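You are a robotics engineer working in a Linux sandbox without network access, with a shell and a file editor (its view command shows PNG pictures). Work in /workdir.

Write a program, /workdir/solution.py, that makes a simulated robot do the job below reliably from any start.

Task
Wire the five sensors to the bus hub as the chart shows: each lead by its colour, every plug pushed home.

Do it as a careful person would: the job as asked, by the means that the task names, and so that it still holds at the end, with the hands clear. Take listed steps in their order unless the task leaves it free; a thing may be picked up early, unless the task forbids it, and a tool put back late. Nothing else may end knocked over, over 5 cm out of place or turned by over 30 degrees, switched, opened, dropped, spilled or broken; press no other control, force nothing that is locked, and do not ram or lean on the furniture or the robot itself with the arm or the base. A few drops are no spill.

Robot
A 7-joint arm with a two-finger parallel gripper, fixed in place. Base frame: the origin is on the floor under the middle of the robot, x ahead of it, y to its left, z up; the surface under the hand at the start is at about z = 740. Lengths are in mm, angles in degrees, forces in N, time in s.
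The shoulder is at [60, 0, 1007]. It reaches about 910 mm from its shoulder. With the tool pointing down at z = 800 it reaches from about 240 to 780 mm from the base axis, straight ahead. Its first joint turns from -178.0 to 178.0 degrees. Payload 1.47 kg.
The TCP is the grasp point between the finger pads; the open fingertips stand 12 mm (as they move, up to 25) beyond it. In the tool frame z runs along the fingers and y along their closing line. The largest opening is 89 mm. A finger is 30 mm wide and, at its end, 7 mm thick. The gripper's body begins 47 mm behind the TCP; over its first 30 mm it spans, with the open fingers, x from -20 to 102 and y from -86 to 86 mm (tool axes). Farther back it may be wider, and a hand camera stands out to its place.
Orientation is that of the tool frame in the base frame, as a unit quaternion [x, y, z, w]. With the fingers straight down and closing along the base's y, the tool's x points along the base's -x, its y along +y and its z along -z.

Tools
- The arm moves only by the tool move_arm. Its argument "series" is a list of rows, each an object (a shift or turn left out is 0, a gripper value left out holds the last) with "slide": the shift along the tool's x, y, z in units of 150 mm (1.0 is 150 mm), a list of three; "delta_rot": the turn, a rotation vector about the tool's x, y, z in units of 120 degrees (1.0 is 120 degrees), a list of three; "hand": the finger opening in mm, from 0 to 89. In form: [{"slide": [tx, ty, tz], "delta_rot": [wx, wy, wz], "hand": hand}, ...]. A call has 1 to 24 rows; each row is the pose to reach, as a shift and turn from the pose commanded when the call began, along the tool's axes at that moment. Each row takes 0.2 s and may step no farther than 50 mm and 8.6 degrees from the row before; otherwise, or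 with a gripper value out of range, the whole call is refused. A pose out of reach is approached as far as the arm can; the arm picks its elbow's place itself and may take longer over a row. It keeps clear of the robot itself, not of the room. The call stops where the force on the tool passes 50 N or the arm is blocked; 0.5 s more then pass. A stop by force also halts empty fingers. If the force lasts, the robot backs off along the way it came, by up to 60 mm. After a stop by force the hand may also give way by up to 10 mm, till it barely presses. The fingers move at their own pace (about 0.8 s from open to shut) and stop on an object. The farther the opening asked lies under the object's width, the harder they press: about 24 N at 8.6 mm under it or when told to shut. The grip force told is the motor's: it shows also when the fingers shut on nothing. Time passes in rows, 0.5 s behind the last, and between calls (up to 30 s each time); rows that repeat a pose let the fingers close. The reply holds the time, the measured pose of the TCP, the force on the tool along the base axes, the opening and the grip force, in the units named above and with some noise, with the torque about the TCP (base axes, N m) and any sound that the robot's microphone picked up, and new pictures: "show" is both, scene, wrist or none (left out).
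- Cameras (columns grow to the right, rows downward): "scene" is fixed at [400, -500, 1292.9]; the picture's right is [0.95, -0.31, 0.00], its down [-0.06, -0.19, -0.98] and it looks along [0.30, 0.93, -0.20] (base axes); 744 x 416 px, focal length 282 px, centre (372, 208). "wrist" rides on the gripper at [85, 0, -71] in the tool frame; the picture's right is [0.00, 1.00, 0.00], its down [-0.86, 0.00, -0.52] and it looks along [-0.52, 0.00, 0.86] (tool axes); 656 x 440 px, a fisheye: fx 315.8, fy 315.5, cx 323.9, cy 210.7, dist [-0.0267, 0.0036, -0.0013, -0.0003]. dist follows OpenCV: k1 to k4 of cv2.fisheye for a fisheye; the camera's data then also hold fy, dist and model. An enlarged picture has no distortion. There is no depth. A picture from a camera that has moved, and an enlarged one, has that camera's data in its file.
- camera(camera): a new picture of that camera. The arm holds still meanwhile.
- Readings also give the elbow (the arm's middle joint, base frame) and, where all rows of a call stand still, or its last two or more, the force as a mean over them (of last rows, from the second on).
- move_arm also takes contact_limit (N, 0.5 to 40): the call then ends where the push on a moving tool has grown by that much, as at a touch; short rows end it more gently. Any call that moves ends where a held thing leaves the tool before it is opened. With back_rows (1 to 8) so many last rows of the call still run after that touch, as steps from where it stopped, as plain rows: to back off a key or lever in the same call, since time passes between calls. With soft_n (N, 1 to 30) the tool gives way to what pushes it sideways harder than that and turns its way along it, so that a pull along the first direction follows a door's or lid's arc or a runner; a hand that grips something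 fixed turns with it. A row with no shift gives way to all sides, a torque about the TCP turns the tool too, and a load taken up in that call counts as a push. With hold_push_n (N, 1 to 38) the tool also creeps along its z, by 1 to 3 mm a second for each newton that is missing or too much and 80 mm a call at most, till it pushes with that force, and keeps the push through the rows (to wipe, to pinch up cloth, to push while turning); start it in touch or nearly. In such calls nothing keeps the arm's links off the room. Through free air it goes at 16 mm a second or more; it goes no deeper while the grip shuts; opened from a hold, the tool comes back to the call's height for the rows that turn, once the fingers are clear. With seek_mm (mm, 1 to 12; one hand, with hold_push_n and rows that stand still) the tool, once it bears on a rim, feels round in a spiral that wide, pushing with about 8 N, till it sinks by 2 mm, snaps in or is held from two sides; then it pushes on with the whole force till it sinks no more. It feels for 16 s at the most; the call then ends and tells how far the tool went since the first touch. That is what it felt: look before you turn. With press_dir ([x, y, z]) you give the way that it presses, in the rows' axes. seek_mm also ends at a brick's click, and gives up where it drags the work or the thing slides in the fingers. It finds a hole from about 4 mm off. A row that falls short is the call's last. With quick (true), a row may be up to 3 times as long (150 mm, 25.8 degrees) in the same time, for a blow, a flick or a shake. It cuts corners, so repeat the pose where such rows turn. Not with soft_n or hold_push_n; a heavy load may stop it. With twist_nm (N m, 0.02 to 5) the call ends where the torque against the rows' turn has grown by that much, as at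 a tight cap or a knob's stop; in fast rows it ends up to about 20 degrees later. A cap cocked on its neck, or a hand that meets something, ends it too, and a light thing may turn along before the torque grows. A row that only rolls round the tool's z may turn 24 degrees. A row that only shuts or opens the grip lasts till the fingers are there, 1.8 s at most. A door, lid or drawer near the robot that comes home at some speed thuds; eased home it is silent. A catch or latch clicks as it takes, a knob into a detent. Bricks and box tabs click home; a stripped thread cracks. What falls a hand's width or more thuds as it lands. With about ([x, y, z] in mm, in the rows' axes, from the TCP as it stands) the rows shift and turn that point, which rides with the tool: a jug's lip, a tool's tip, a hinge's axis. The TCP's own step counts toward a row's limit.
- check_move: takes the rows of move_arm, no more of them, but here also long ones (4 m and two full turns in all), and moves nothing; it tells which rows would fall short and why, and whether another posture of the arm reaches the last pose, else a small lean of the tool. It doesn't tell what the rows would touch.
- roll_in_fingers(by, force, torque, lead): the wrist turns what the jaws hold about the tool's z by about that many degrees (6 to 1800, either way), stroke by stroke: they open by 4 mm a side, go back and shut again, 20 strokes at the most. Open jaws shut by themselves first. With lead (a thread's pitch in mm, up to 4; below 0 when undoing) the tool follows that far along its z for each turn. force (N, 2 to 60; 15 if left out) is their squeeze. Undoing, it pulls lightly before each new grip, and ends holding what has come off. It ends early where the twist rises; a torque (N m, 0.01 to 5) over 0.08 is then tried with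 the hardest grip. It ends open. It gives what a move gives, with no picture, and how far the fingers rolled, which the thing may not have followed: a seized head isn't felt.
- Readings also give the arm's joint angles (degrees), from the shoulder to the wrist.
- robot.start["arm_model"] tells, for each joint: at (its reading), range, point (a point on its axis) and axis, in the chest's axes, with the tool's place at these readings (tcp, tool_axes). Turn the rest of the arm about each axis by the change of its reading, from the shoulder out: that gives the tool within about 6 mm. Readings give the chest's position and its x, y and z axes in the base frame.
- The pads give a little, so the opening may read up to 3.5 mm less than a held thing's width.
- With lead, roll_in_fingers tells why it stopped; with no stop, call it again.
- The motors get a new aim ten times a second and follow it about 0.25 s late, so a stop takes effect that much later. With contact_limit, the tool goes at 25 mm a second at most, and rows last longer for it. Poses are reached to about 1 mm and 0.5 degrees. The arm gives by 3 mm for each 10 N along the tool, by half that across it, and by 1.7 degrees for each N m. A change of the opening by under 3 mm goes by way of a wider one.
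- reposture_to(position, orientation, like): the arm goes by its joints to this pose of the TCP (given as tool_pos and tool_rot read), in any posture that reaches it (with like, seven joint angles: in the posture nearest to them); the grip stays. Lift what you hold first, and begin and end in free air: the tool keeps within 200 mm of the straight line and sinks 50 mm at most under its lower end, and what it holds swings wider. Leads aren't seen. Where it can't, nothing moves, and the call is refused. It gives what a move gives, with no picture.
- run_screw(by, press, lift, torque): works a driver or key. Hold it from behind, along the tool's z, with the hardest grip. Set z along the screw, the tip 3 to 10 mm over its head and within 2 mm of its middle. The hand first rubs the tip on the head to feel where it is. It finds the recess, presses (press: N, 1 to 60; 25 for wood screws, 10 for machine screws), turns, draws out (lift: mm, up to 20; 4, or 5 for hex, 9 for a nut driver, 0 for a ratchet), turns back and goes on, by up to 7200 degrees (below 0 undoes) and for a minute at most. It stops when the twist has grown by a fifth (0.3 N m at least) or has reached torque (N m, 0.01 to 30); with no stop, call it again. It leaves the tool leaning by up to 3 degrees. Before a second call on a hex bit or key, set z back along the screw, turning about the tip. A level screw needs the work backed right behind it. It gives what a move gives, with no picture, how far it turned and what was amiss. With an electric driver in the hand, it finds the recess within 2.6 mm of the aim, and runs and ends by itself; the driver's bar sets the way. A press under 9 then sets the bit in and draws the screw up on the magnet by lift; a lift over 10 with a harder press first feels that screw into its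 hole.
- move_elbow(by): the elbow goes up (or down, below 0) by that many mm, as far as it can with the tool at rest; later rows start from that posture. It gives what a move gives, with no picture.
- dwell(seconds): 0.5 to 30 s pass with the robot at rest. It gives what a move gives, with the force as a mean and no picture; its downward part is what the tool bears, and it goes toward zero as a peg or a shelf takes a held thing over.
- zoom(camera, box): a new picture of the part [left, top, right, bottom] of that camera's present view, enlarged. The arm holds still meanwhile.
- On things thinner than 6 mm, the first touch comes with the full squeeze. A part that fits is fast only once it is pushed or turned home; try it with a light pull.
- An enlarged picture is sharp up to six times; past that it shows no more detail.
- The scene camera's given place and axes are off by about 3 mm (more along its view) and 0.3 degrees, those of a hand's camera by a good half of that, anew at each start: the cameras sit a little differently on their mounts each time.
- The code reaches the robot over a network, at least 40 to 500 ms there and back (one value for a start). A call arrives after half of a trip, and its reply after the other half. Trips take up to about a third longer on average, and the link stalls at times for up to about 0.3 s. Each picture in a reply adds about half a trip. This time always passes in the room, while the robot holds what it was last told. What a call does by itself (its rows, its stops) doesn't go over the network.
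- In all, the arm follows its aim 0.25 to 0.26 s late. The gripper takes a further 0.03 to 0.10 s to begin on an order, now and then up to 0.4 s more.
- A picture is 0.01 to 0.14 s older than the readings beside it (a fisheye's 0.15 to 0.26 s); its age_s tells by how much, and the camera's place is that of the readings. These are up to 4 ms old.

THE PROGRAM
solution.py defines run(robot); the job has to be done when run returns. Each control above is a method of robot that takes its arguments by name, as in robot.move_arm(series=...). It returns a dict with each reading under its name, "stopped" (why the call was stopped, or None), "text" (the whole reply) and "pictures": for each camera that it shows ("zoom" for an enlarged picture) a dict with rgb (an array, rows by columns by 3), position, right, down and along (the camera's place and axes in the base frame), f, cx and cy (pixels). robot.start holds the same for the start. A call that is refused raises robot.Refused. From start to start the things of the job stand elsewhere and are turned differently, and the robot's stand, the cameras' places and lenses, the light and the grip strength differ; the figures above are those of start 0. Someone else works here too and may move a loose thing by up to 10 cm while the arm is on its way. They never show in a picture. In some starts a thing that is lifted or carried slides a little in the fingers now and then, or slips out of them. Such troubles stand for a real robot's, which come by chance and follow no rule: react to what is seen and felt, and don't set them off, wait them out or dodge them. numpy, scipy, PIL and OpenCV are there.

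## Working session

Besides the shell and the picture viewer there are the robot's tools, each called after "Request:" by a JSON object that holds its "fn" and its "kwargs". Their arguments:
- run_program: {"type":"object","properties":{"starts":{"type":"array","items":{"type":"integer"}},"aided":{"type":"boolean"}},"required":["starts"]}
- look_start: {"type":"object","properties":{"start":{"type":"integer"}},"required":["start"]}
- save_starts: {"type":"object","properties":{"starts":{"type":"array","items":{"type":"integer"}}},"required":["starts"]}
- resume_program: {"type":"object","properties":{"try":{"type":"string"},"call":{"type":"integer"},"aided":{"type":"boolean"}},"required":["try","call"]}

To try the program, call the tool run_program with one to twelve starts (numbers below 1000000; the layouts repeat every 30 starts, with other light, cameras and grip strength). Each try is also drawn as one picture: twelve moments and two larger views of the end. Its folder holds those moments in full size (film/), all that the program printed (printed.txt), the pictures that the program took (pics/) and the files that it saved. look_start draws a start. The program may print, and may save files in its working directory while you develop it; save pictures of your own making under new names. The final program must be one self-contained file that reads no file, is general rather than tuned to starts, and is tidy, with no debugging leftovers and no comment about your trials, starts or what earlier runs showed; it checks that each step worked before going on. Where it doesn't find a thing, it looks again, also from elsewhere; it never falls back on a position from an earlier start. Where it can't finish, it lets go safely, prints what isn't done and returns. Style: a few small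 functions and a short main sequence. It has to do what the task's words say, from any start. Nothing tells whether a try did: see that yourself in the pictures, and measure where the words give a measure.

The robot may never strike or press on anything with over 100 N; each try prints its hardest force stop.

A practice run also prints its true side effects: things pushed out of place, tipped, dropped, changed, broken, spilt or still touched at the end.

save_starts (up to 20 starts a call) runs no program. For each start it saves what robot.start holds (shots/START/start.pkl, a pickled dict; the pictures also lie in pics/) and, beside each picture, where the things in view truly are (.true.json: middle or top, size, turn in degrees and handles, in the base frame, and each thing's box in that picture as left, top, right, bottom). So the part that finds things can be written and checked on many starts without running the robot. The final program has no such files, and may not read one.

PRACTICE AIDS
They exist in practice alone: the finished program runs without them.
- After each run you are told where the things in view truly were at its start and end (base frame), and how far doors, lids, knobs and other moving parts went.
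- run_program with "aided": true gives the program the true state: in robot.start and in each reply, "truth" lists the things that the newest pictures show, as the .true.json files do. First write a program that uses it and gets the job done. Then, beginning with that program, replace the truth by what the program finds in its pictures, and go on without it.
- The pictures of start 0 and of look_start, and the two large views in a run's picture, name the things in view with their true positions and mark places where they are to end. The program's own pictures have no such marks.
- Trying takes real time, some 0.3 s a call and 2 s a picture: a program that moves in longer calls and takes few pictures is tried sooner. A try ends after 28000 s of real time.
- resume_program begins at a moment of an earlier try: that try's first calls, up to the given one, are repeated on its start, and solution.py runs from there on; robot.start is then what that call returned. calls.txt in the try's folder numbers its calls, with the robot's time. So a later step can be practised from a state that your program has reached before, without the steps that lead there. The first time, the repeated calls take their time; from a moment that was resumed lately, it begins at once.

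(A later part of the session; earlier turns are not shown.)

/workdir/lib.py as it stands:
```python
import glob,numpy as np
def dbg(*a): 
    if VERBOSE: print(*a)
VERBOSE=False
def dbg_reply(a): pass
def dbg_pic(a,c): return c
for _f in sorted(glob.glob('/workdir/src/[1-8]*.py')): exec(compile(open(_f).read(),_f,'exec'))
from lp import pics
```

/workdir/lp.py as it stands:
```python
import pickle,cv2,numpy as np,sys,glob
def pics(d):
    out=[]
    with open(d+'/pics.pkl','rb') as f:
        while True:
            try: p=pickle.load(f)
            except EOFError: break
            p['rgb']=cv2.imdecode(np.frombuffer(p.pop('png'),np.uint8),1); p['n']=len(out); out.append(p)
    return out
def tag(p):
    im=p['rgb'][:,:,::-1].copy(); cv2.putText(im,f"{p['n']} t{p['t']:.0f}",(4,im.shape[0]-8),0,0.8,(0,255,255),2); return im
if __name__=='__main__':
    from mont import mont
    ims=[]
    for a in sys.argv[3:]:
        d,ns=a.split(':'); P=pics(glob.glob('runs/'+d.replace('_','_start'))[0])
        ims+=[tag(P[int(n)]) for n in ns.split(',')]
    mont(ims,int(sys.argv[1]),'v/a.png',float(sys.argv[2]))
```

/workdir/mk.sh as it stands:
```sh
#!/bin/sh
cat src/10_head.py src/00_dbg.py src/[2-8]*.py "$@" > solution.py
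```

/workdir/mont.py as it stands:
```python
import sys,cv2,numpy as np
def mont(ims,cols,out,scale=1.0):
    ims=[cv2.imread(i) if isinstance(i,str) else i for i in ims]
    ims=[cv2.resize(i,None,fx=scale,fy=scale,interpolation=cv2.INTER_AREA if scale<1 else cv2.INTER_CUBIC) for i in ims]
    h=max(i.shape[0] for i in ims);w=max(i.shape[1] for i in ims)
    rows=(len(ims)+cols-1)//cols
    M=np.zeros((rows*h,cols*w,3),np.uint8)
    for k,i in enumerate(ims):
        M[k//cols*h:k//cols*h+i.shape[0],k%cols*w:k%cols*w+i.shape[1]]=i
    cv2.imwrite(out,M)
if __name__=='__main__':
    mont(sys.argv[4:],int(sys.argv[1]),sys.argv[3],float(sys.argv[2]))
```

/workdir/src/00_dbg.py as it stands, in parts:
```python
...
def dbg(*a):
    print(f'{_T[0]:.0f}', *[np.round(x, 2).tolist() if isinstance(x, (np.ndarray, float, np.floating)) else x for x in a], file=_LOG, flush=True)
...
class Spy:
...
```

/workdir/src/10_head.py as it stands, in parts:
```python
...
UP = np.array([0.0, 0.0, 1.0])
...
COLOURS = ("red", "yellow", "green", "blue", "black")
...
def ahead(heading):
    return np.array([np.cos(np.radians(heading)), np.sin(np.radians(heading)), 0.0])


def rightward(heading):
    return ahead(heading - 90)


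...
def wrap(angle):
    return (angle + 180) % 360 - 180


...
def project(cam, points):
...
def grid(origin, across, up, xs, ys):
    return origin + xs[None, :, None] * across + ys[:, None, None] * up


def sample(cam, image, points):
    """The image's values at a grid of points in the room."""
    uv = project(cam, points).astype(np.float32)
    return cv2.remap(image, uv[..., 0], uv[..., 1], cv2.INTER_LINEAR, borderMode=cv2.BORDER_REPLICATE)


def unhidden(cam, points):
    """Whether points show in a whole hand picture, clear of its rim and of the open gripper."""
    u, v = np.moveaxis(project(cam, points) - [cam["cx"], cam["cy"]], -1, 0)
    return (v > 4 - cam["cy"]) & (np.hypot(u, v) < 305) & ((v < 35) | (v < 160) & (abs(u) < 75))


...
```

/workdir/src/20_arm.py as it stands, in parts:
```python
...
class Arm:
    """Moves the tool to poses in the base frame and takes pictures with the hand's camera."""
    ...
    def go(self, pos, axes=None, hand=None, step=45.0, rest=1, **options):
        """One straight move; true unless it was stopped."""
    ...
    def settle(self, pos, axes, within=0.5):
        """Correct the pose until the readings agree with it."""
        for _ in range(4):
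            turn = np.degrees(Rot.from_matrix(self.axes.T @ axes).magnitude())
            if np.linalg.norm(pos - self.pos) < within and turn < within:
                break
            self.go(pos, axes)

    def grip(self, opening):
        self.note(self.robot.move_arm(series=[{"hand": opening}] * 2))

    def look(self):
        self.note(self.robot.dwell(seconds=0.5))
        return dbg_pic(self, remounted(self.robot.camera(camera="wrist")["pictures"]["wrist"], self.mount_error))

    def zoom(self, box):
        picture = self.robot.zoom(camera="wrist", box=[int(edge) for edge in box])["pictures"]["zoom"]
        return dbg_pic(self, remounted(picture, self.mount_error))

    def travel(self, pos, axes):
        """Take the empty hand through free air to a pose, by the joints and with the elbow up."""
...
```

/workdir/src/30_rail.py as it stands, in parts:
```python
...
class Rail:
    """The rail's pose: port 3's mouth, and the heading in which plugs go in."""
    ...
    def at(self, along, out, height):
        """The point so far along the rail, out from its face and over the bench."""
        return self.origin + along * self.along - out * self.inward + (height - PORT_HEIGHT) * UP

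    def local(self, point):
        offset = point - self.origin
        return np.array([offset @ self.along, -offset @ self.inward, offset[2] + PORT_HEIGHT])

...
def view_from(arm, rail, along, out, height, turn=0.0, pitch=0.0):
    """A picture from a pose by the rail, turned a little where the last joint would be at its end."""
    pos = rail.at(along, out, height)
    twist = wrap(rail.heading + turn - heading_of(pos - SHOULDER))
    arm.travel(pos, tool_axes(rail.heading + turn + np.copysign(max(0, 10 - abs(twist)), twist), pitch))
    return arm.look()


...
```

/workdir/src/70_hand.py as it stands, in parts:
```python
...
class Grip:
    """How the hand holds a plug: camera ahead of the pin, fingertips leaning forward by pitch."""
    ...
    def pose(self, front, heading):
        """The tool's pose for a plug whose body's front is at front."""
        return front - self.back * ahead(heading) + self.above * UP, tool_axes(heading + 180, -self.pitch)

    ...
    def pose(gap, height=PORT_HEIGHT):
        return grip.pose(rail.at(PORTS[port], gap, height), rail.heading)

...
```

```bash
cd /workdir && cat > lg.py <<'E'
import sys,re
def show(d,full=False):
    out='';last=None
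    for l in open(d+'/log.txt'):
        l=l.rstrip()
        if l.startswith('      .'):
            m=re.search(r"\] (\[['\"].*)$",l)
            e=m.group(1) if m else ''
            if e!=last and e:
                for k,t in (('pop','POP'),('left the tool','SLIP'),('out of reach','REACH'),('blocked','BLOCK'),('passed','FORCE'),('thud','THUD'),('short','SHORT')):
                    if k in e: out+=' <'+t+'>'
                if 'changed by as much' in e: out+='^'
            last=e; continue
        t,_,r=l.partition(' ')
        if r.startswith('pic'): out+=' #'+r.split()[1]; continue
        r=re.sub(r'(\.\d)\d',r'\1',r).replace(', ',',')
        if r.startswith('TRUTH') and not full: continue
        if r.startswith(('=====','TRUTH','plan')): out+=f'\n{t} {r}'
        elif full or not r.startswith(('aim','stage1','spot')): out+='; '+r
    print(d,out)
for d in sys.argv[1:]:
    if d!='-f': show('runs/'+d.replace('_','_start'),'-f' in sys.argv)
E
python lg.py 009_33 009_31 009_43 | cut -c1-260
```

```text
runs/009_start33  #0 #1 #2 #3 #4 #5 #6; rail [583.5,159.2,771.8,-0.0,-0.4,-1.3,-5.1,0.0,-0.1,-0.1] 59 59 rms 0.2 #7 #8 #9
46 plan 8.3 redR redL greL(-110,90) blaR greR blaL bluR(110,35) yelL bluL bluR yelR greL
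46 ===== red 1 (-70+0j) #10 #err #True #11^; stage2 [-1.0,-1.6,0.1] heard: snap; done True #12 #13
87 ===== red 0 (-150+0j) #14 #err #True #15^; stage2 [-1.1,-1.3,0.6] heard: snap; done True #16 #17
124 ===== green 0 (-110+90j) #18 #err #True #19; done True #20 #21
154 ===== black 1 (150+0j) #22 #err #True #23^; stage2 [-1.1,-1.5,0.1] heard: snap; done True #24 #25
193 ===== green 1 0j #26 #err <SLIP> #False; done False #27 #28
216 plan 7.3 greR blaL yelL yelR bluR(110,35) bluL greL bluR
216 ===== green 1 0j #29^ #err <SLIP> #False; done False #30 #31
240 plan 5.2 greR bluR(110,35) bluL blaL yelL bluR greL yelR
240 ===== green 1 0j #32 #err #True #33^; stage2 [-1.0,-1.9,-0.3] heard: snap; done True #34 #35
277 ===== blue 1 (110+35j) #36 #err #True #37; done True #38 #39
310 ===== blue 0 (35+0j) #40 #err #True #41^; stage2 [-1.1,-1.6,-0.2] heard: snap; done True #42 #43
347 ===== black 0 (70+0j) #44^ #err #False; done False #45 #46
366 plan 2.6 blaL greL bluR(110,35) yelL bluR yelR
366 ===== black 0 (70+0j) #47^ #err #False; done False #48 #49
387 plan 2.6 blaL yelL yelR bluR(110,35) greL bluR
387 ===== black 0 (70+0j) #50^ #err #False; done False #51 #52
406 plan 2.6 blaL yelL yelR bluR(110,35) greL bluR
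406 ===== black 0 (70+0j) #53^ #err #False; done False #54 #55
425 plan 2.6 blaL greL bluR(110,90) yelL bluR yelR
425 ===== black 0 (70+0j) #56^ #err #False; done False #57 #58
444 plan 2.6 blaL yelL yelR greL bluR(110,35) bluR
444 ===== black 0 (70+0j) #59^ #err #False; done False #60 #61
464 plan 2.6 blaL yelL bluR(110,35) bluR yelR greL
464 ===== black 0 (70+0j) #62^ #err #False; done False #63 #64
484 plan 2.6 blaL yelL yelR bluR(110,35) bluR greL
484 ===== black 0 (70+0j) #65^ #err #False; done False #66 #67
504 plan 2.6 blaL yelL yelR bluR(110,35) bluR greL
504 ===== black 0 (70+0j) #68^ #err #False; done False
runs/009_start31  #0 #1 #2 #3 #4 #5 #6; rail [371.8,597.8,772.5,45.0,1.3,0.1,0.2,-0.0,0.0,0.0] 61 61 rms 0.1 #7 #8 #9
46 plan 12.0 blaR(110,35) redL blaL redR yelL greL(-110,35) greR yelR blaR bluR(110,35) bluL greL bluR
46 ===== black 1 (110+35j) #10 #err #True #11; done True #12 #13
84 ===== red 0 (-150+0j) #14 #err #True #15^; stage2 [-0.3,0.5,-0.1] heard: snap; done True #16 #17
128 ===== black 0 (70+0j) #18 #err #True #19^^; stage2 [-0.1,0.9,-0.1] heard: snap; done True #20 #21
168 ===== red 1 (-70+0j) #22 #err #True #23^; seek [-0.5,-1.2,0.8]; stage2 [-0.4,-1.1,0.8] heard: snap; done True #24 #25
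209 ===== yellow 0 (-35+0j) #26 #err #True #27^^; stage2 [-0.2,0.9,0.0] heard: snap; done True #28 #29
255 ===== green 0 (-110+35j) #30 #err #True #31; done True #32 #33
291 plan 5.7 blaR bluR(110,35) greR bluL bluR greL yelR
291 ===== black 1 (150+0j) #34 #err #True #35^^; stage2 [-0.0,0.8,0.2] heard: snap; done True #36 #37
332 ===== blue 1 (110+35j) #38 #err #True #39; done True #40 #41
365 ===== green 1 0j #42^ #err #False; done False #43 #44
387 plan 0.5 bluL greR greL bluR yelR
387 ===== blue 0 (35+0j) #45 #err #True #46^; seek [-0.3,-0.4,1.2]; stage2 [-0.2,-0.4,1.1] heard: snap; done True #47 #48
435 ===== green 1 0j #49^ #err #False; done False #50 #51
459 plan 0.5 greR greL bluR yelR
459 ===== green 1 0j #52^ #err #False; done False #53 #54
484 plan 0.5 greR bluR greL yelR
484 ===== green 1 0j #55^ #err #False; done False #56 #57
509 plan 0.5 greR bluR greL yelR
509 ===== green 1 0j #58^ #err #False; done False #59 #60
532 plan 0.5 greR greL bluR yelR
532 ===== green 1 0j #61^ #err #False; done False #62 #63
556 plan 0.5 greR greL bluR yelR
556 ===== green 1 0j #64^ #err #False; done False #65 #66
580 plan 0.5 greR bluR greL yelR
580 ===== green 1 0j #67^ #err #False; done False #68 #69
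603 plan 0.5 greR greL bluR yelR
603 ===== green 1 0j #70^ #err #False; done False
runs/009_start43  #0 #1 #2 #3 #4 #5 #6; rail [478.1,490.4,772.1,45.0,0.5,-0.0,-0.2,0.0,-0.0,0.0] 60 60 rms 0.1 #7 #8 #9
57 plan 7.7 redL redR blaR(110,35) blaL greL(-110,35) greR yelL blaR yelR bluR(110,35) bluL bluR greL
57 ===== red 0 (-150+0j) #10 #err #True #11^; stage2 [-1.4,-0.1,-0.1] heard: snap; done True #12 #13
101 ===== red 1 (-70+0j) #14 #err #True #15^^; stage2 [-1.1,-0.1,0.3] heard: snap; done True #16 #17
141 ===== black 1 (110+35j) #18 #err #True #19; done True #20 #21
176 ===== black 0 (70+0j) #22 #err #True #23^; seek [-1.2,-1.4,1.3]; stage2 [-1.1,-1.3,1.3] heard: snap; done True #24 #25
218 ===== green 0 (-110+35j) #26 #err #True #27; done True #28 #29
255 plan 3.4 greR yelR yelL blaR bluR(110,35) bluL greL bluR
255 ===== green 1 0j #30 #err #True #31^^; stage2 [-1.2,-0.3,0.6] heard: snap; done True #32 #33
297 ===== yellow 1 (220+0j) #34^ #err #False; done False #35 #36
323 plan 3.4 yelR yelL blaR bluR(110,35) bluL greL bluR
323 ===== yellow 1 (220+0j) #37^ #err #False; done False #38 #39
348 plan 3.4 yelL yelR blaR bluR(110,35) bluL bluR greL
348 ===== yellow 0 (-35+0j) #40^ #err #False; done False #41 #42
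376 plan 3.4 yelR yelL blaR bluR(110,35) bluL greL bluR
376 ===== yellow 1 (220+0j) #43^ #err #False; done False #44 #45
404 plan 3.4 yelR yelL blaR bluR(110,35) bluL bluR greL
404 ===== yellow 1 (220+0j) #46^ #err #False; done False #47 #48
429 plan 3.4 yelR yelL blaR bluR(110,35) bluL greL bluR
429 ===== yellow 1 (220+0j) #49^ #err #False; done False #50 #51
452 plan 3.4 yelR yelL blaR bluR(110,35) bluL bluR greL
452 ===== yellow 1 (220+0j) #52^ #err #False; done False #53 #54
476 plan 3.4 yelR yelL blaR bluR(110,35) bluL greL bluR
476 ===== yellow 1 (220+0j) #55^ #err #False; done False #56 #57
500 plan 3.4 yelR yelL blaR bluR(110,35) bluL greL bluR
500 ===== yellow 1 (220+0j) #58^ #err #False; done False #59 #60
525 plan 3.4 yelR yelL blaR bluR(110,35) bluL greL bluR
525 ===== yellow 1 (220+0j) #61^ #err #False; done False #62 #63
549 plan 3.4 yelR yelL blaR bluR(110,35) bluL bluR greL
549 ===== yellow 1 (220+0j) #64^ #err #False; done False #65 #66
573 plan 3.4 yelR yelL blaR bluR(110,35) bluL bluR greL
573 ===== yellow 1 (220+0j) #67^ #err #False; done False
```

```bash
cd /workdir && sed -i "s/if r.startswith('pic'):/if r.startswith('pic '):/" lg.py && python lp.py 3 0.9 009_33:25,26,29,43,44,31 009_31:41,42,49 009_43:33,34,37
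```

```text
(no output)
```

View /workdir/v/a.png

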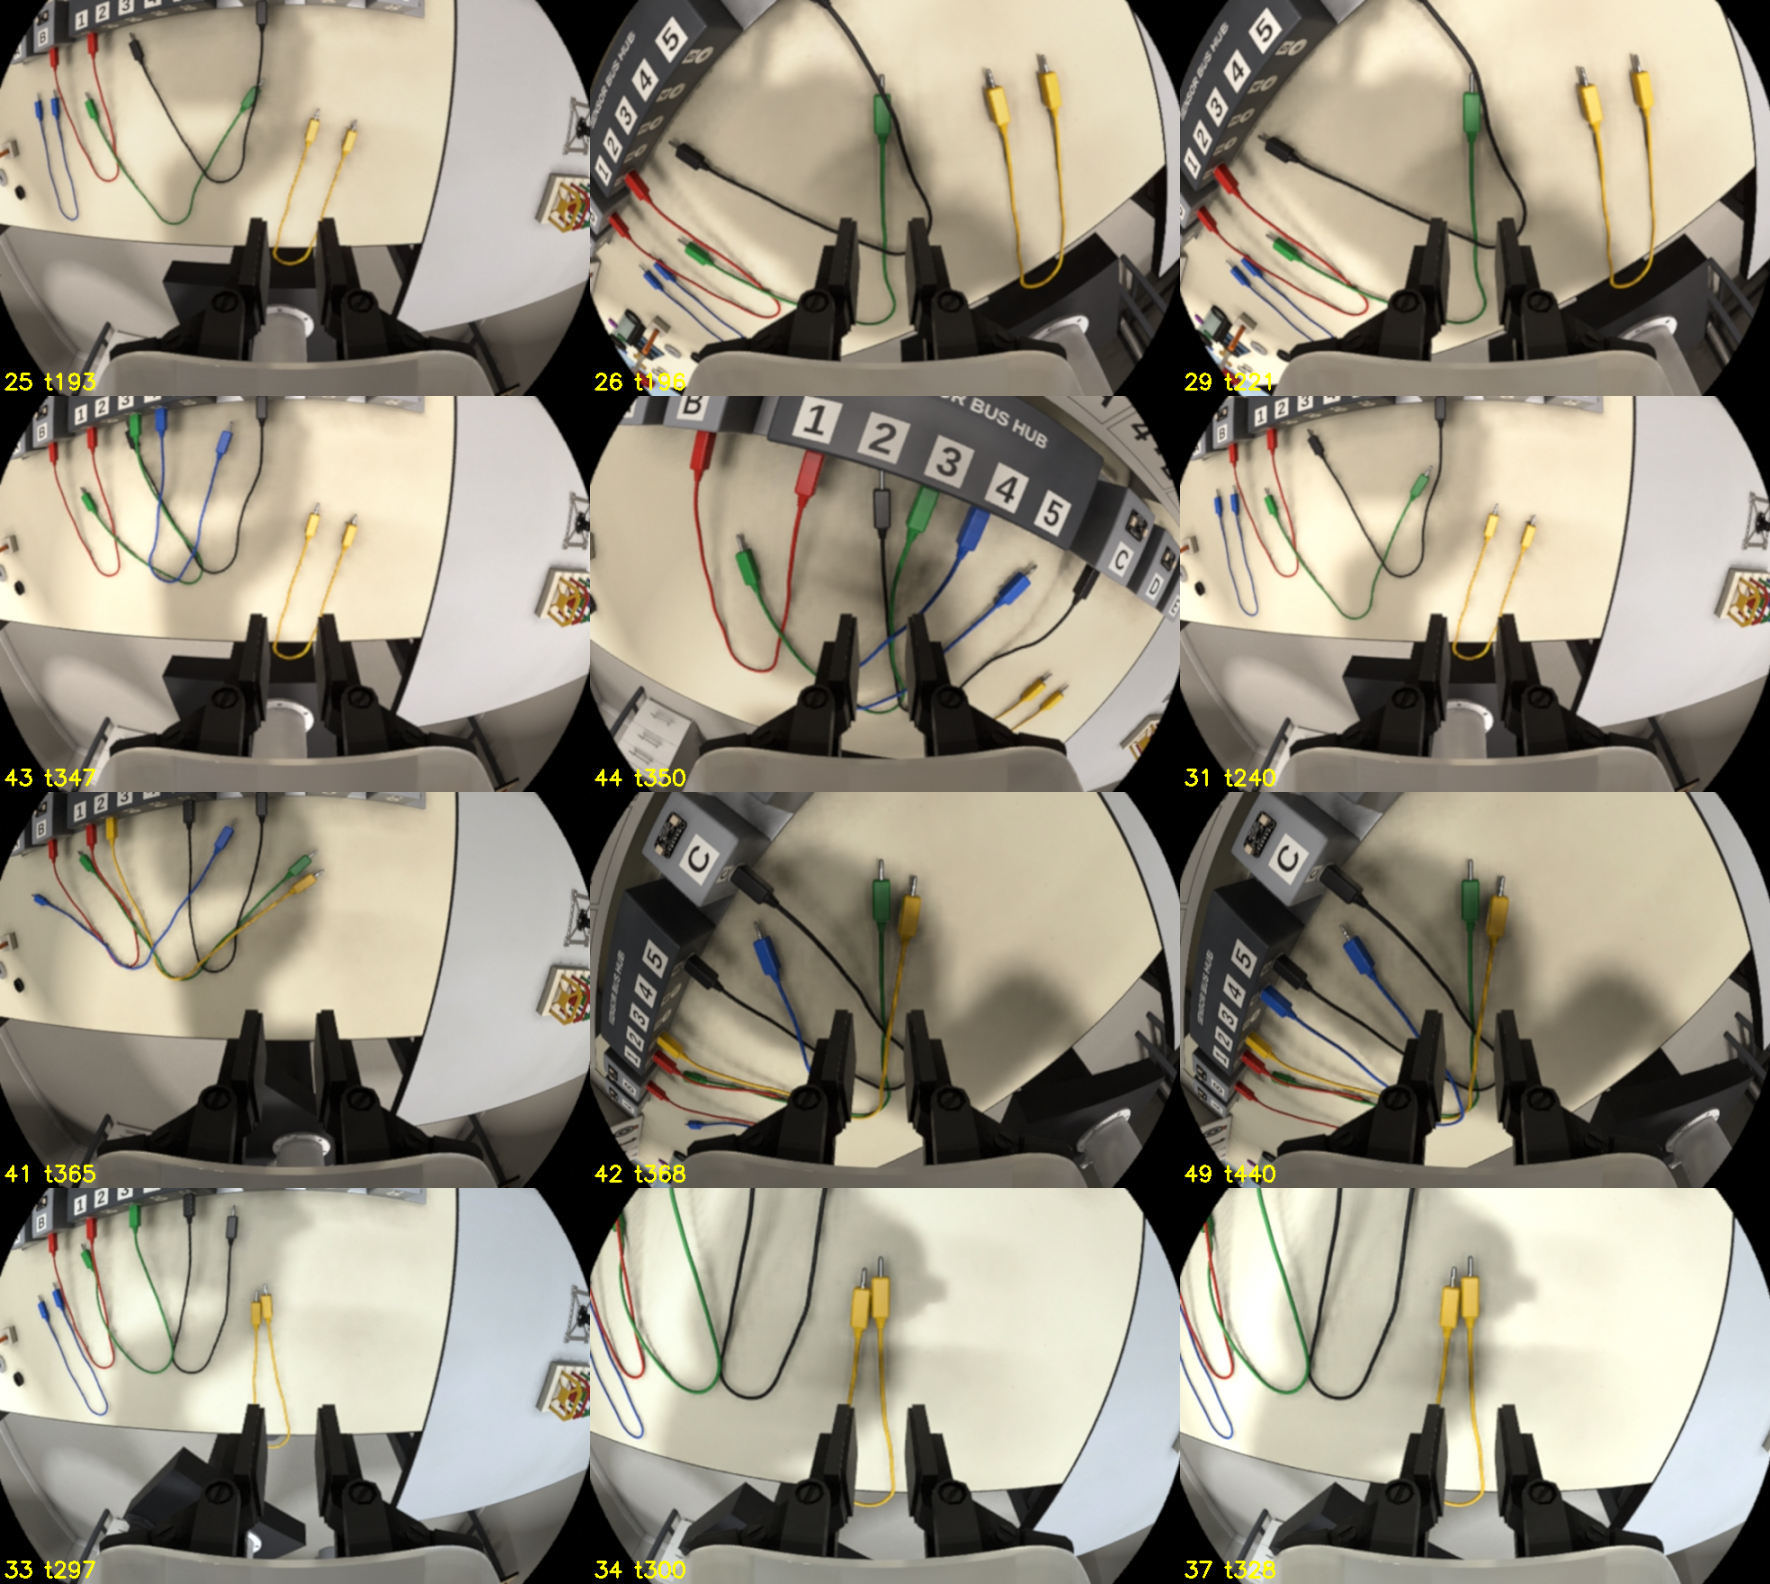

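```bash
cd /workdir && cat > ex7.py <<'E'

def tp(arm,rail,colour):
    out=[]
    for t in arm.robot.truth:
        if t['name']==colour+' plug':
            h=t['yaw']+90; out.append((*rail.local(np.array(t['centre'])+7*ahead(h)),wrap(h-rail.heading),t['tilt']))
    return sorted(out)
def run(robot):
    arm=Arm(Spy(robot)); rail=Rail([585,160,772],0); arm.dbg_rail=(rail.origin,rail.heading)
    arm.grip(0)
    for colour,end,off,dirn,push,pitch in (('green',0,-8,(-25,0),3,0),('green',1,8,(25,0),3,10),('yellow',0,0,(0,-25),3,5),('red',0,-10,(-20,-15),6,5),('blue',0,-8,(-25,0),1.5,5)):
        view_from(arm,rail,-110 if colour in('red','blue') else 180,150,260,180,-5)
        p=tp(arm,rail,colour)[end]; h=rail.heading+p[3]; grip=Grip(pitch)
        front=rail.at(p[0],p[1],6)+off*rightward(h)+(4 if pitch==0 else 16)*ahead(h)
        pos,axes=grip.pose(front,h)
        arm.travel(pos+60*UP,axes); arm.go(pos+20*UP,axes); arm.settle(pos+20*UP,axes,1)
        arm.go(pos,axes,step=2,contact_limit=2); dbg('touch',arm.pos-pos,arm.force)
        shift=dirn[0]*rightward(h)+dirn[1]*ahead(h); a=arm.pos.copy()
        arm.go(arm.pos+shift,step=3,hold_push_n=push); dbg('slid',arm.pos-a,arm.force)
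        arm.go(arm.pos+70*UP); arm.look()
        print(colour,np.round(p).tolist(),'->',np.round(tp(arm,rail,colour)[end]).tolist())
E
./mk.sh ex7.py
```

```text
(no output)
```

Request:
{"fn": "run_program", "kwargs": {"starts": [33], "aided": true}}

```text
start 33: the program ran to its end; ended at 79 s after 54 calls; force stops 0; side effects: none; picture: runs/010_start33/film.png
truly, at the start (base frame, mm): red lead middle [405.0, 246.0, 742.0]; red plug middle [532.0, 274.0, 746.0], turned -88.0 degrees; red plug middle [533.0, 226.0, 746.0], turned -88.0 degrees; yellow lead middle [310.0, -38.0, 742.0]; yellow plug middle [439.0, -48.0, 746.0], turned -105.0 degrees; yellow plug middle [427.0, -94.0, 746.0], turned -105.0 degrees; green lead middle [348.0, 41.0, 742.0]; green plug middle [475.0, 70.0, 746.0], turned -88.0 degrees; green plug middle [476.0, 22.0, 746.0], turned -88.0 degrees; blue lead middle [378.0, 380.0, 742.0]; blue plug middle [507.0, 395.0, 746.0], turned -94.0 degrees; blue plug middle [504.0, 347.0, 746.0], turned -94.0 degrees; black lead middle [424.0, 172.0, 742.0]; black plug middle [554.0, 179.0, 746.0], turned -98.0 degrees; black plug middle [547.0, 131.0, 746.0], turned -98.0 degrees; orange brush block middle [440.0, 525.0, 777.0], turned -90.0 degrees
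truly, at the end (base frame, mm): red lead middle [404.0, 245.0, 742.0]; red plug middle [529.0, 269.0, 746.0], turned -90.0 degrees; red plug middle [533.0, 226.0, 746.0], turned -88.0 degrees; yellow lead middle [299.0, -39.0, 742.0]; yellow plug middle [420.0, -43.0, 746.0], turned -107.0 degrees; yellow plug middle [427.0, -94.0, 746.0], turned -105.0 degrees; green lead middle [349.0, 41.0, 742.0]; green plug middle [475.0, 71.0, 746.0], turned -87.0 degrees; green plug middle [478.0, 21.0, 746.0], turned -88.0 degrees; blue lead middle [378.0, 380.0, 742.0]; blue plug middle [507.0, 395.0, 746.0], turned -94.0 degrees; blue plug middle [504.0, 347.0, 746.0], turned -94.0 degrees; black lead middle [424.0, 172.0, 742.0]; black plug middle [554.0, 179.0, 746.0], turned -98.0 degrees; black plug middle [547.0, 131.0, 746.0], turned -98.0 degrees; orange brush block middle [440.0, 525.0, 777.0], turned -90.0 degrees
green [90.0, 103.0, 6.0, 2.0, 90.0] -> [89.0, 103.0, 6.0, 3.0, 90.0]
green [138.0, 102.0, 6.0, 2.0, 90.0] -> [139.0, 100.0, 6.0, 2.0, 90.0]
yellow [210.0, 139.0, 6.0, -15.0, 90.0] -> [205.0, 158.0, 6.0, -17.0, 90.0]
red [-114.0, 46.0, 6.0, 2.0, 90.0] -> [-109.0, 49.0, 6.0, 0.0, 90.0]
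blue [-235.0, 71.0, 6.0, -4.0, 90.0] -> [-235.0, 71.0, 6.0, -4.0, 90.0]
```

```bash
cd /workdir && grep -B1 -E "touch|slid" runs/010_start33/log.txt | cut -c1-330 | grep -v '^--'
```

```text
      . 12.6 [467.9, 77.7, 776.2] F [-0.7, -0.3, 0.5] o 0.1 q [11, 11, 0, 140, 0, 29, 9] ['stopped in row 7: the force on the tool changed by as much as was asked; the commanded pose now lies on the ro']
13 touch [0.17, -0.05, 10.2] [-0.7, -0.3, 0.5]
      . 15.3 [466.8, 103.1, 767.0] F [0.4, -0.9, -0.5] o 0.1 q [13, 13, 1, 139, -1, 28, 13] 
15 slid [-1.1, 25.4, -9.2] [0.4, -0.9, -0.5]
      . 27.1 [477.2, 14.3, 778.4] F [-0.3, 0.7, 1.4] o 0.1 q [0, 8, 2, 149, -1, 14, 0] ['stopped in row 6: the force on the tool changed by as much as was asked; the commanded pose now lies on the ro']
27 touch [-0.05, 0.26, 10.17] [-0.3, 0.7, 1.4]
      . 29.9 [479.9, -11.3, 769.4] F [-0.1, 0.1, -0.4] o 0.1 q [-4, 10, 2, 148, 2, 13, -5] 
30 slid [2.7, -25.6, -9.0] [-0.1, 0.1, -0.4]
      . 41.9 [442.4, -47.5, 777.4] F [-0.4, 0.4, -0.1] o 0.1 q [-8, 4, 1, 151, -2, 20, 10] ['stopped in row 7: the force on the tool changed by as much as was asked; the commanded pose now lies on the ro']
42 touch [0.58, 1.26, 10.19] [-0.4, 0.4, -0.1]
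      . 44.6 [419.7, -42.1, 777.5] F [1.4, 0.8, 4.6] o 0.1 q [-8, 1, 1, 156, -2, 18, 10] 
45 slid [-22.7, 5.4, 0.1] [1.4, 0.8, 4.6]
      . 58.1 [534.5, 284.7, 768.6] F [0.2, -0.1, 1.4] o 0.1 q [12, 32, 20, 113, -22, 35, 45] ['stopped in row 11: the force on the tool changed by as much as was asked; the commanded pose now lies on the r']
58 touch [-0.07, 0.6, 1.39] [0.2, -0.1, 1.4]
      . 60.9 [521.1, 303.3, 765.4] F [1.8, -3.0, 6.5] o 0.1 q [15, 32, 20, 113, -23, 34, 48] 
61 slid [-13.4, 18.6, -3.2] [1.8, -3.0, 6.5]
      . 72.8 [510.9, 402.3, 777.5] F [0.1, -0.1, 0.8] o 0.1 q [34, 38, 10, 98, -15, 42, 57] ['stopped in row 7: the force on the tool changed by as much as was asked; the commanded pose now lies on the ro']
73 touch [0.43, -0.48, 10.29] [0.1, -0.1, 0.8]
      . 75.5 [513.5, 427.9, 771.4] F [0.0, 0.1, -0.2] o 0.1 q [36, 42, 10, 92, -15, 44, 58] 
76 slid [2.6, 25.6, -6.1] [0.0, 0.1, -0.2]
```

```bash
cd /workdir && python - <<'E'
s=open('ex7.py').read()
s=s[:s.index('def run')]+'''def run(robot):
    arm=Arm(Spy(robot)); rail=Rail([585,160,772],0); arm.dbg_rail=(rail.origin,rail.heading)
    arm.grip(0)
    for colour,end,off,dirn,push,pitch in (('green',0,-6,(-25,0),3,0),('green',1,4,(25,0),5,10),('yellow',0,0,(-25,0),3,5),('yellow',1,7,(20,-15),6,5),
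          ('red',0,-10,None,10,5),('red',1,9,None,10,5),('blue',0,-8,None,10,5),('blue',1,11,None,10,5)):
        view_from(arm,rail,-110 if colour in('red','blue') else 180,150,260,180,-5)
        p=tp(arm,rail,colour)[end]; h=rail.heading+p[3]; grip=Grip(pitch)
        front=rail.at(p[0],p[1],6)+off*rightward(h)+(4 if pitch==0 else 16)*ahead(h)
        pos,axes=grip.pose(front,h)
        arm.travel(pos+60*UP,axes); arm.go(pos+20*UP,axes); arm.settle(pos+20*UP,axes,.5)
        arm.go(pos+1*UP,axes,step=2,contact_limit=push); t=arm.pos-pos; a=arm.pos.copy()
        if dirn:
            arm.go(arm.pos,rest=5,hold_push_n=push); dbg('load',arm.pos-a,arm.force)
            shift=dirn[0]*rightward(h)+dirn[1]*ahead(h)
            arm.go(arm.pos+shift,step=3,hold_push_n=push)
        e=arm.pos-a; f=arm.force
        arm.go(arm.pos+70*UP); arm.look()
        print(colour,off,dirn,np.round(t,1),np.round(e,1),f,np.round(p).tolist(),'->',np.round(tp(arm,rail,colour)[end]).tolist())
    arm.zoom([264,190,384,310])
'''
open('ex7.py','w').write(s)
E
./mk.sh ex7.py
```

```text
(no output)
```

Request:
{"fn": "run_program", "kwargs": {"starts": [33], "aided": true}}

```text
start 33: the program ran to its end; ended at 132 s after 96 calls; force stops 0; side effects: none; picture: runs/011_start33/film.png
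truly, at the start (base frame, mm): red lead middle [405.0, 246.0, 742.0]; red plug middle [532.0, 274.0, 746.0], turned -88.0 degrees; red plug middle [533.0, 226.0, 746.0], turned -88.0 degrees; yellow lead middle [310.0, -38.0, 742.0]; yellow plug middle [439.0, -48.0, 746.0], turned -105.0 degrees; yellow plug middle [427.0, -94.0, 746.0], turned -105.0 degrees; green lead middle [348.0, 41.0, 742.0]; green plug middle [475.0, 70.0, 746.0], turned -88.0 degrees; green plug middle [476.0, 22.0, 746.0], turned -88.0 degrees; blue lead middle [378.0, 380.0, 742.0]; blue plug middle [507.0, 395.0, 746.0], turned -94.0 degrees; blue plug middle [504.0, 347.0, 746.0], turned -94.0 degrees; black lead middle [424.0, 172.0, 742.0]; black plug middle [554.0, 179.0, 746.0], turned -98.0 degrees; black plug middle [547.0, 131.0, 746.0], turned -98.0 degrees; orange brush block middle [440.0, 525.0, 777.0], turned -90.0 degrees
truly, at the end (base frame, mm): red lead middle [405.0, 246.0, 742.0]; red plug middle [532.0, 273.0, 746.0], turned -88.0 degrees; red plug middle [534.0, 226.0, 746.0], turned -88.0 degrees; yellow lead middle [309.0, -37.0, 742.0]; yellow plug middle [441.0, -43.0, 746.0], turned -103.0 degrees; yellow plug middle [423.0, -94.0, 746.0], turned -105.0 degrees; green lead middle [348.0, 40.0, 742.0]; green plug middle [475.0, 70.0, 746.0], turned -87.0 degrees; green plug middle [477.0, 17.0, 746.0], turned -90.0 degrees; blue lead middle [378.0, 380.0, 742.0]; blue plug middle [507.0, 395.0, 746.0], turned -94.0 degrees; blue plug middle [505.0, 348.0, 746.0], turned -94.0 degrees; black lead middle [424.0, 172.0, 742.0]; black plug middle [554.0, 179.0, 746.0], turned -98.0 degrees; black plug middle [547.0, 131.0, 746.0], turned -98.0 degrees; orange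 brush block middle [440.0, 525.0, 777.0], turned -90.0 degrees
green -6 (-25, 0) [-0.4 -0.1 10.3] [-1.4 25.5 -8.4] [ 0.1  0.  -0.2] [90.0, 103.0, 6.0, 2.0, 90.0] -> [90.0, 103.0, 6.0, 3.0, 90.0]
green 4 (25, 0) [ 0.1 -1.3 10.4] [  2.6 -24.2  -9.3] [-1.   0.   0.1] [138.0, 102.0, 6.0, 2.0, 90.0] -> [143.0, 101.0, 6.0, 0.0, 90.0]
yellow 0 (-25, 0) [ 0.6 -0.  10.1] [ 5.9 24.1 -3.1] [ 0.2 -0.2  0. ] [210.0, 139.0, 6.0, -15.0, 90.0] -> [205.0, 137.0, 6.0, -13.0, 90.0]
yellow 7 (20, -15) [ 0.7  0.8 10.3] [-18.4 -16.4 -12.1] [-1.1 -1.1  2.5] [256.0, 151.0, 6.0, -15.0, 90.0] -> [256.0, 155.0, 6.0, -15.0, 90.0]
red -10 None [-0.2  1.1  7. ] [0. 0. 0.] [-1.1 -0.4  2.6] [-114.0, 46.0, 6.0, 2.0, 90.0] -> [-113.0, 46.0, 6.0, 2.0, 90.0]
red 9 None [ 0.9  0.3 10.1] [0. 0. 0.] [-0.9 -0.3  1. ] [-66.0, 45.0, 6.0, 2.0, 90.0] -> [-66.0, 44.0, 6.0, 2.0, 90.0]
blue -8 None [-0.3  0.7 10.3] [0. 0. 0.] [-0.3  0.1  1.1] [-235.0, 71.0, 6.0, -4.0, 90.0] -> [-235.0, 71.0, 6.0, -4.0, 90.0]
blue 11 None [0.4 0.5 9.8] [0. 0. 0.] [ 0.4 -0.3  1.1] [-187.0, 74.0, 6.0, -4.0, 90.0] -> [-188.0, 73.0, 6.0, -4.0, 90.0]
```

```bash
cd /workdir && cat > ortho.py <<'E'
# ortho.py cols scale run:n,n  -> fused top views of survey pairs (n,n+1)
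import sys
from lib import *
from mont import mont
def fuse(P,n,h=6):
    rail=Rail(*P[n]['rail']); pts=grid(rail.at(0,0,h),rail.along,-rail.inward,np.arange(-330,390.),np.arange(-10,320.))
    a,b=[sample(p,p['rgb'],pts) for p in P[n:n+2]]
    a[:,365:]=b[:,365:]
    a=np.ascontiguousarray(a[:,:,::-1]); cv2.putText(a,str(n),(4,320),0,0.9,(0,0,255),2); return a
if __name__=='__main__':
    ims=[]
    for a in sys.argv[3:]:
        d,ns=a.split(':'); P=pics('runs/'+d.replace('_','_start'))
        if ns=='all': ns=[i for i in range(8,len(P)-1) if all(p.get('model')=='fisheye' and p['pos'][2]>980 for p in P[i:i+2])]
        else: ns=map(int,ns.split(','))
        ims+=[fuse(P,n) for n in ns]
    mont(ims,int(sys.argv[1]),'v/a.png',float(sys.argv[2]))
E
python ortho.py 3 0.8 009_30:all; python lg.py 009_30 | grep -E "=====|plan" | cut -d' ' -f1-5 | tr '\n' ';'
```

```text
42 plan 7.8 redR redL;42 ===== red 1 (-70+0j);83 ===== red 0 (-150+0j);122 ===== green 0 (-110+35j);155 ===== green 1 0j;194 ===== black 1 (150+0j);229 ===== yellow 0 (-35+0j);269 plan 3.2 blaL yelR;269 ===== black 0 (70+0j);306 ===== yellow 1 (220+0j);342 ===== blue 1 (110+35j);361 plan 3.2 bluR(110,35) bluL;361 ===== blue 1 (110+35j);394 ===== blue 0 (35+0j);431 ===== blue 1 (290+0j);469 ===== green 0 (-220+0j);
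```

View /workdir/v/a.png

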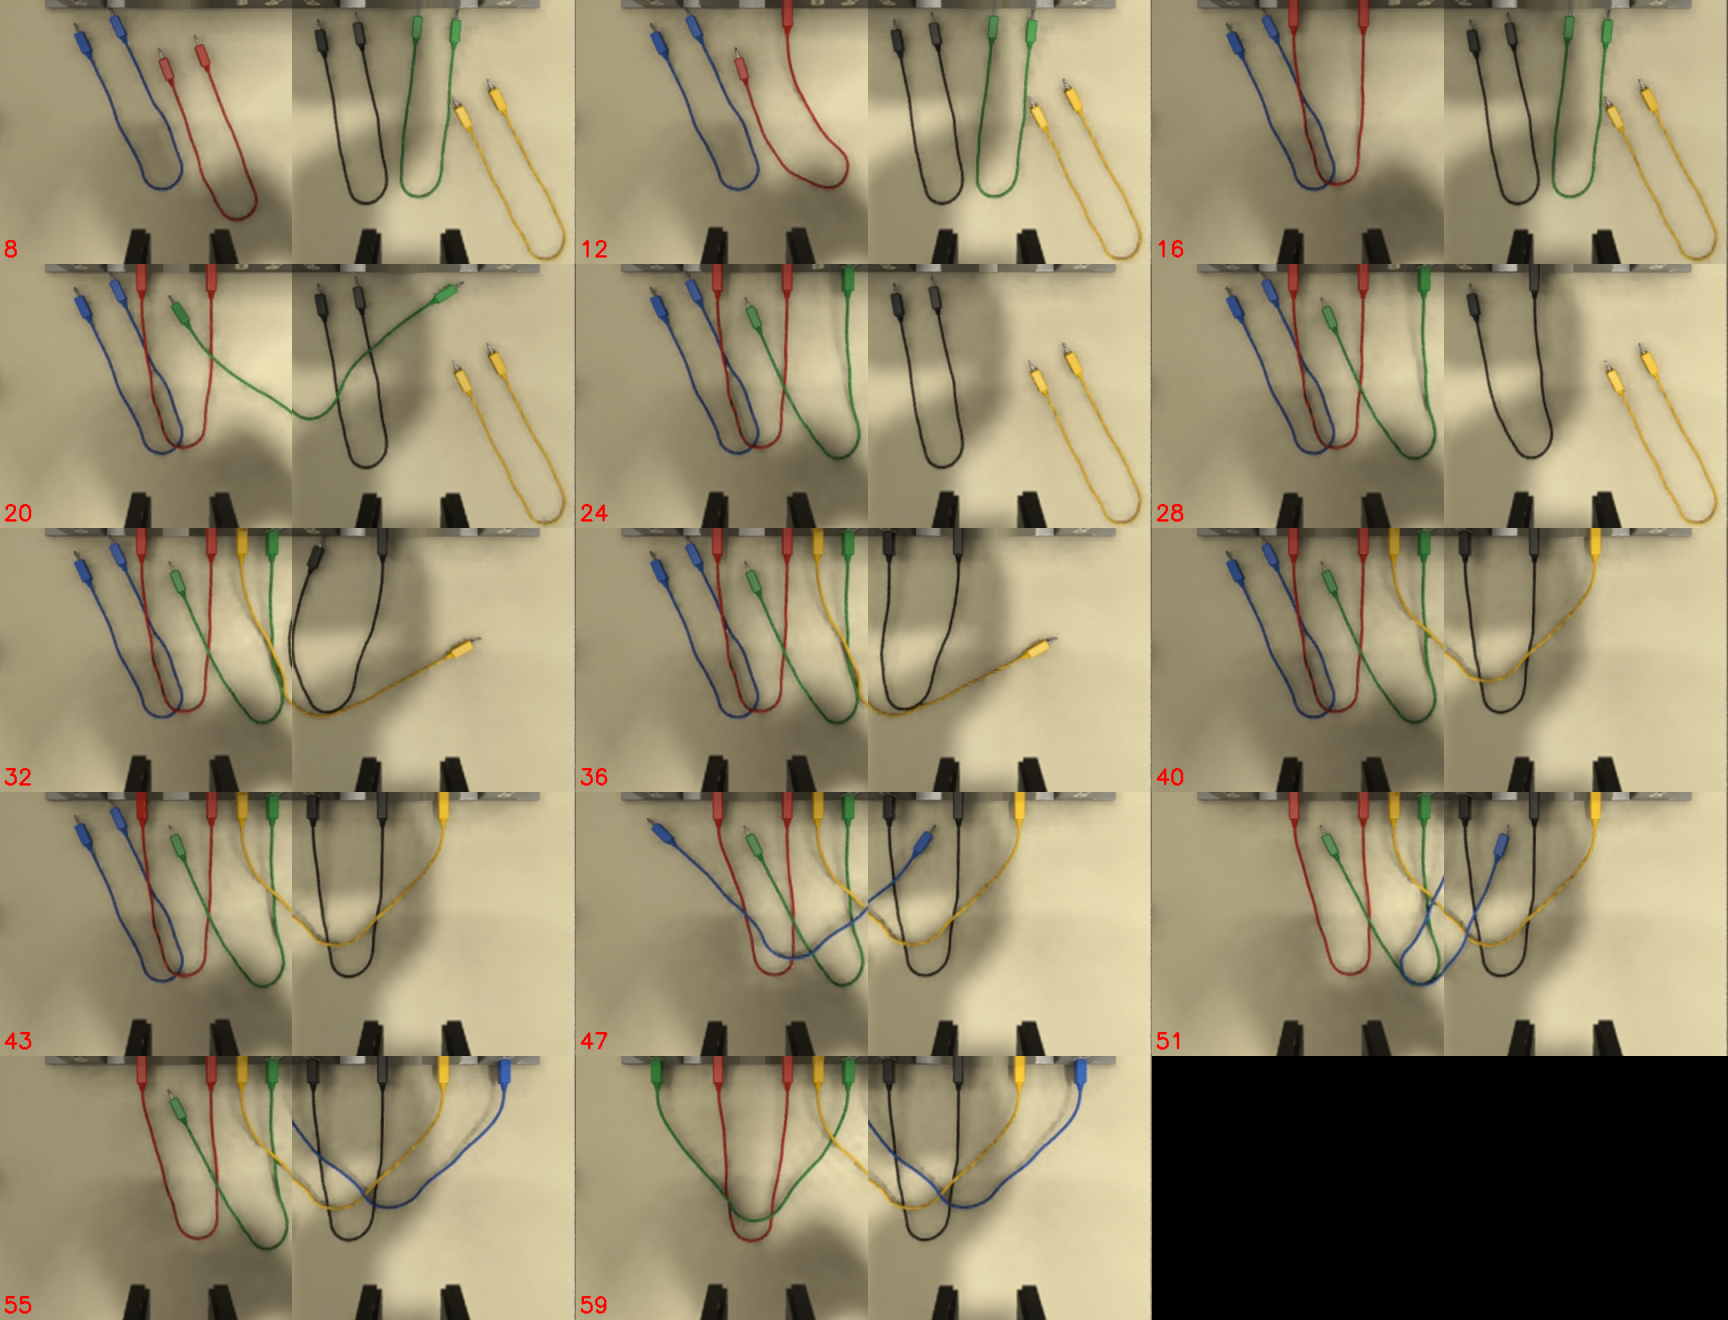

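```bash
cd /workdir && python lp.py 6 0.45 009_30:11,15,19,23,27,31,35,39,46,50,54,58 009_33:11,19,23,33,37,41 009_43:11,19,23,27,31 009_31:27
```

```text
(no output)
```

View /workdir/v/a.png

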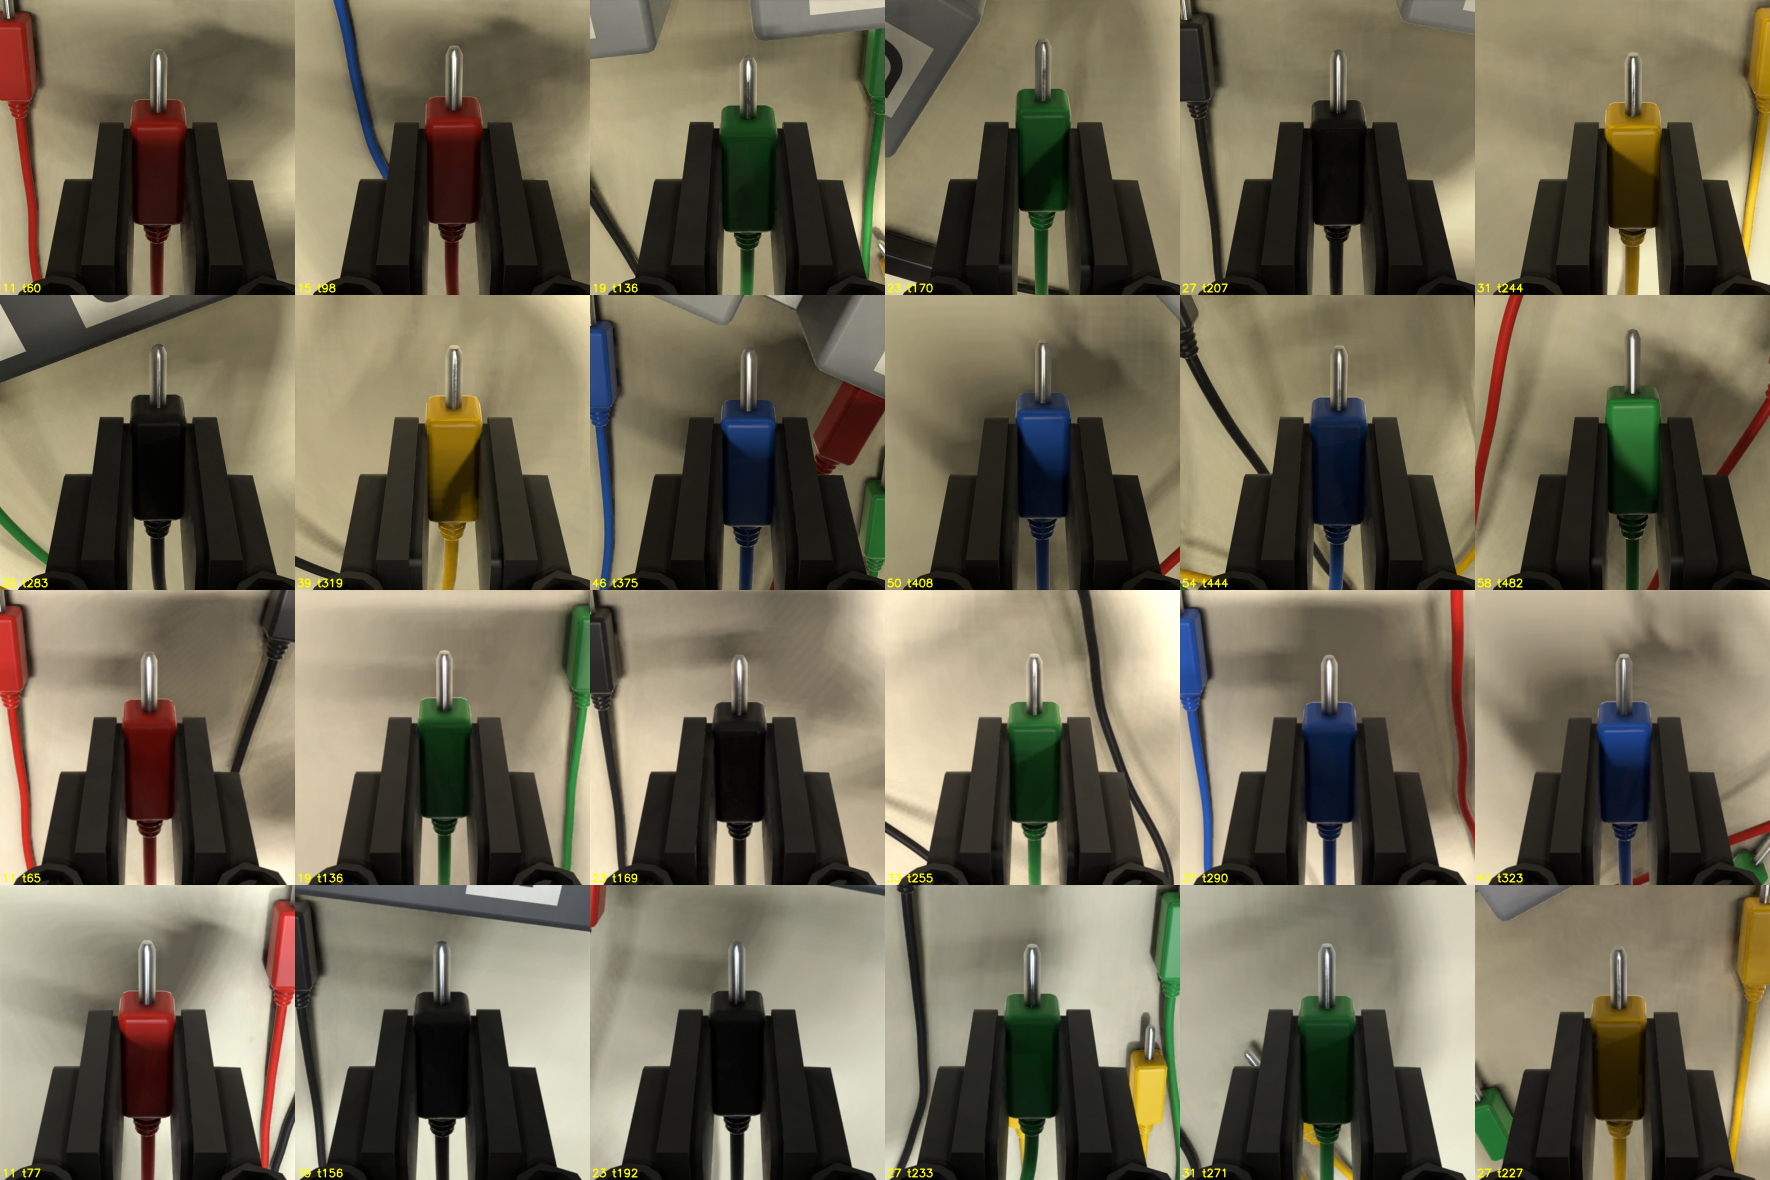

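```bash
cd /workdir && cat > t_col.py <<'E'
from lib import *
import matplotlib; matplotlib.use('Agg'); import matplotlib.pyplot as plt
rows=[]
for d in sorted(glob.glob('runs/00[789]*')):
    for p in pics(d)[7::3]:
        if p.get('model')!='fisheye' or p['rail'] is None: continue
        rail=Rail(*p['rail'])
        pts=grid(rail.at(0,0,6),rail.along,-rail.inward,np.arange(-300,340.,4),np.arange(15,280.,4))
        ok=unhidden(p,pts)
        if ok.sum()<200: continue
        bench=np.median(sample(p,p['rgb'],pts)[ok],0)
        for t in p['truth']:
            if 'plug' not in t['name']: continue
            c=np.array(t['centre'])-7*ahead(t['yaw']+90)+4*UP
            if not unhidden(p,c) or project(p,c)[1]>225: continue
            v=sample(p,p['rgb'],grid(c,ahead(t['yaw']),ahead(t['yaw']+90),np.arange(-2,3.),np.arange(-8,9.))).reshape(-1,3)
            loc=np.percentile(sample(p,p['rgb'],grid(c-8*UP,rail.along,rail.inward,np.arange(-25,26.,2),np.arange(-25,26.,2))).reshape(-1,3),70,axis=0)
            rows.append((COLOURS.index(t['name'].split()[0]),*np.median(v,0),*bench,*loc))
r=np.array(rows); np.save('col.npy',r); print(len(r))
f,ax=plt.subplots(1,3,figsize=(18,6)); col=np.array(['r','y','g','b','k'])[r[:,0].astype(int)]
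L=np.log((r[:,1:4]+12)/(r[:,7:10]+12)); x=L[:,0]-L[:,1]; y=(L[:,0]+L[:,1])/2-L[:,2]
ax[0].scatter(x,y,c=col,s=6); ax[0].grid(); ax[1].scatter(np.hypot(x,y),L.mean(1),c=col,s=6); ax[1].grid()
B=np.log((r[:,7:10]+12)/(r[:,4:7]+12)); ax[2].scatter(B[:,0]-B[:,1],(B[:,0]+B[:,1])/2-B[:,2],s=4); ax[2].grid()
plt.tight_layout(); plt.savefig('v/a.png',dpi=80)
E
python t_col.py
```

```text
Traceback (most recent call last):
  File "/workdir/t_col.py", line 2, in <module>
    import matplotlib; matplotlib.use('Agg'); import matplotlib.pyplot as plt
    ^^^^^^^^^^^^^^^^^
ModuleNotFoundError: No module named 'matplotlib'
```

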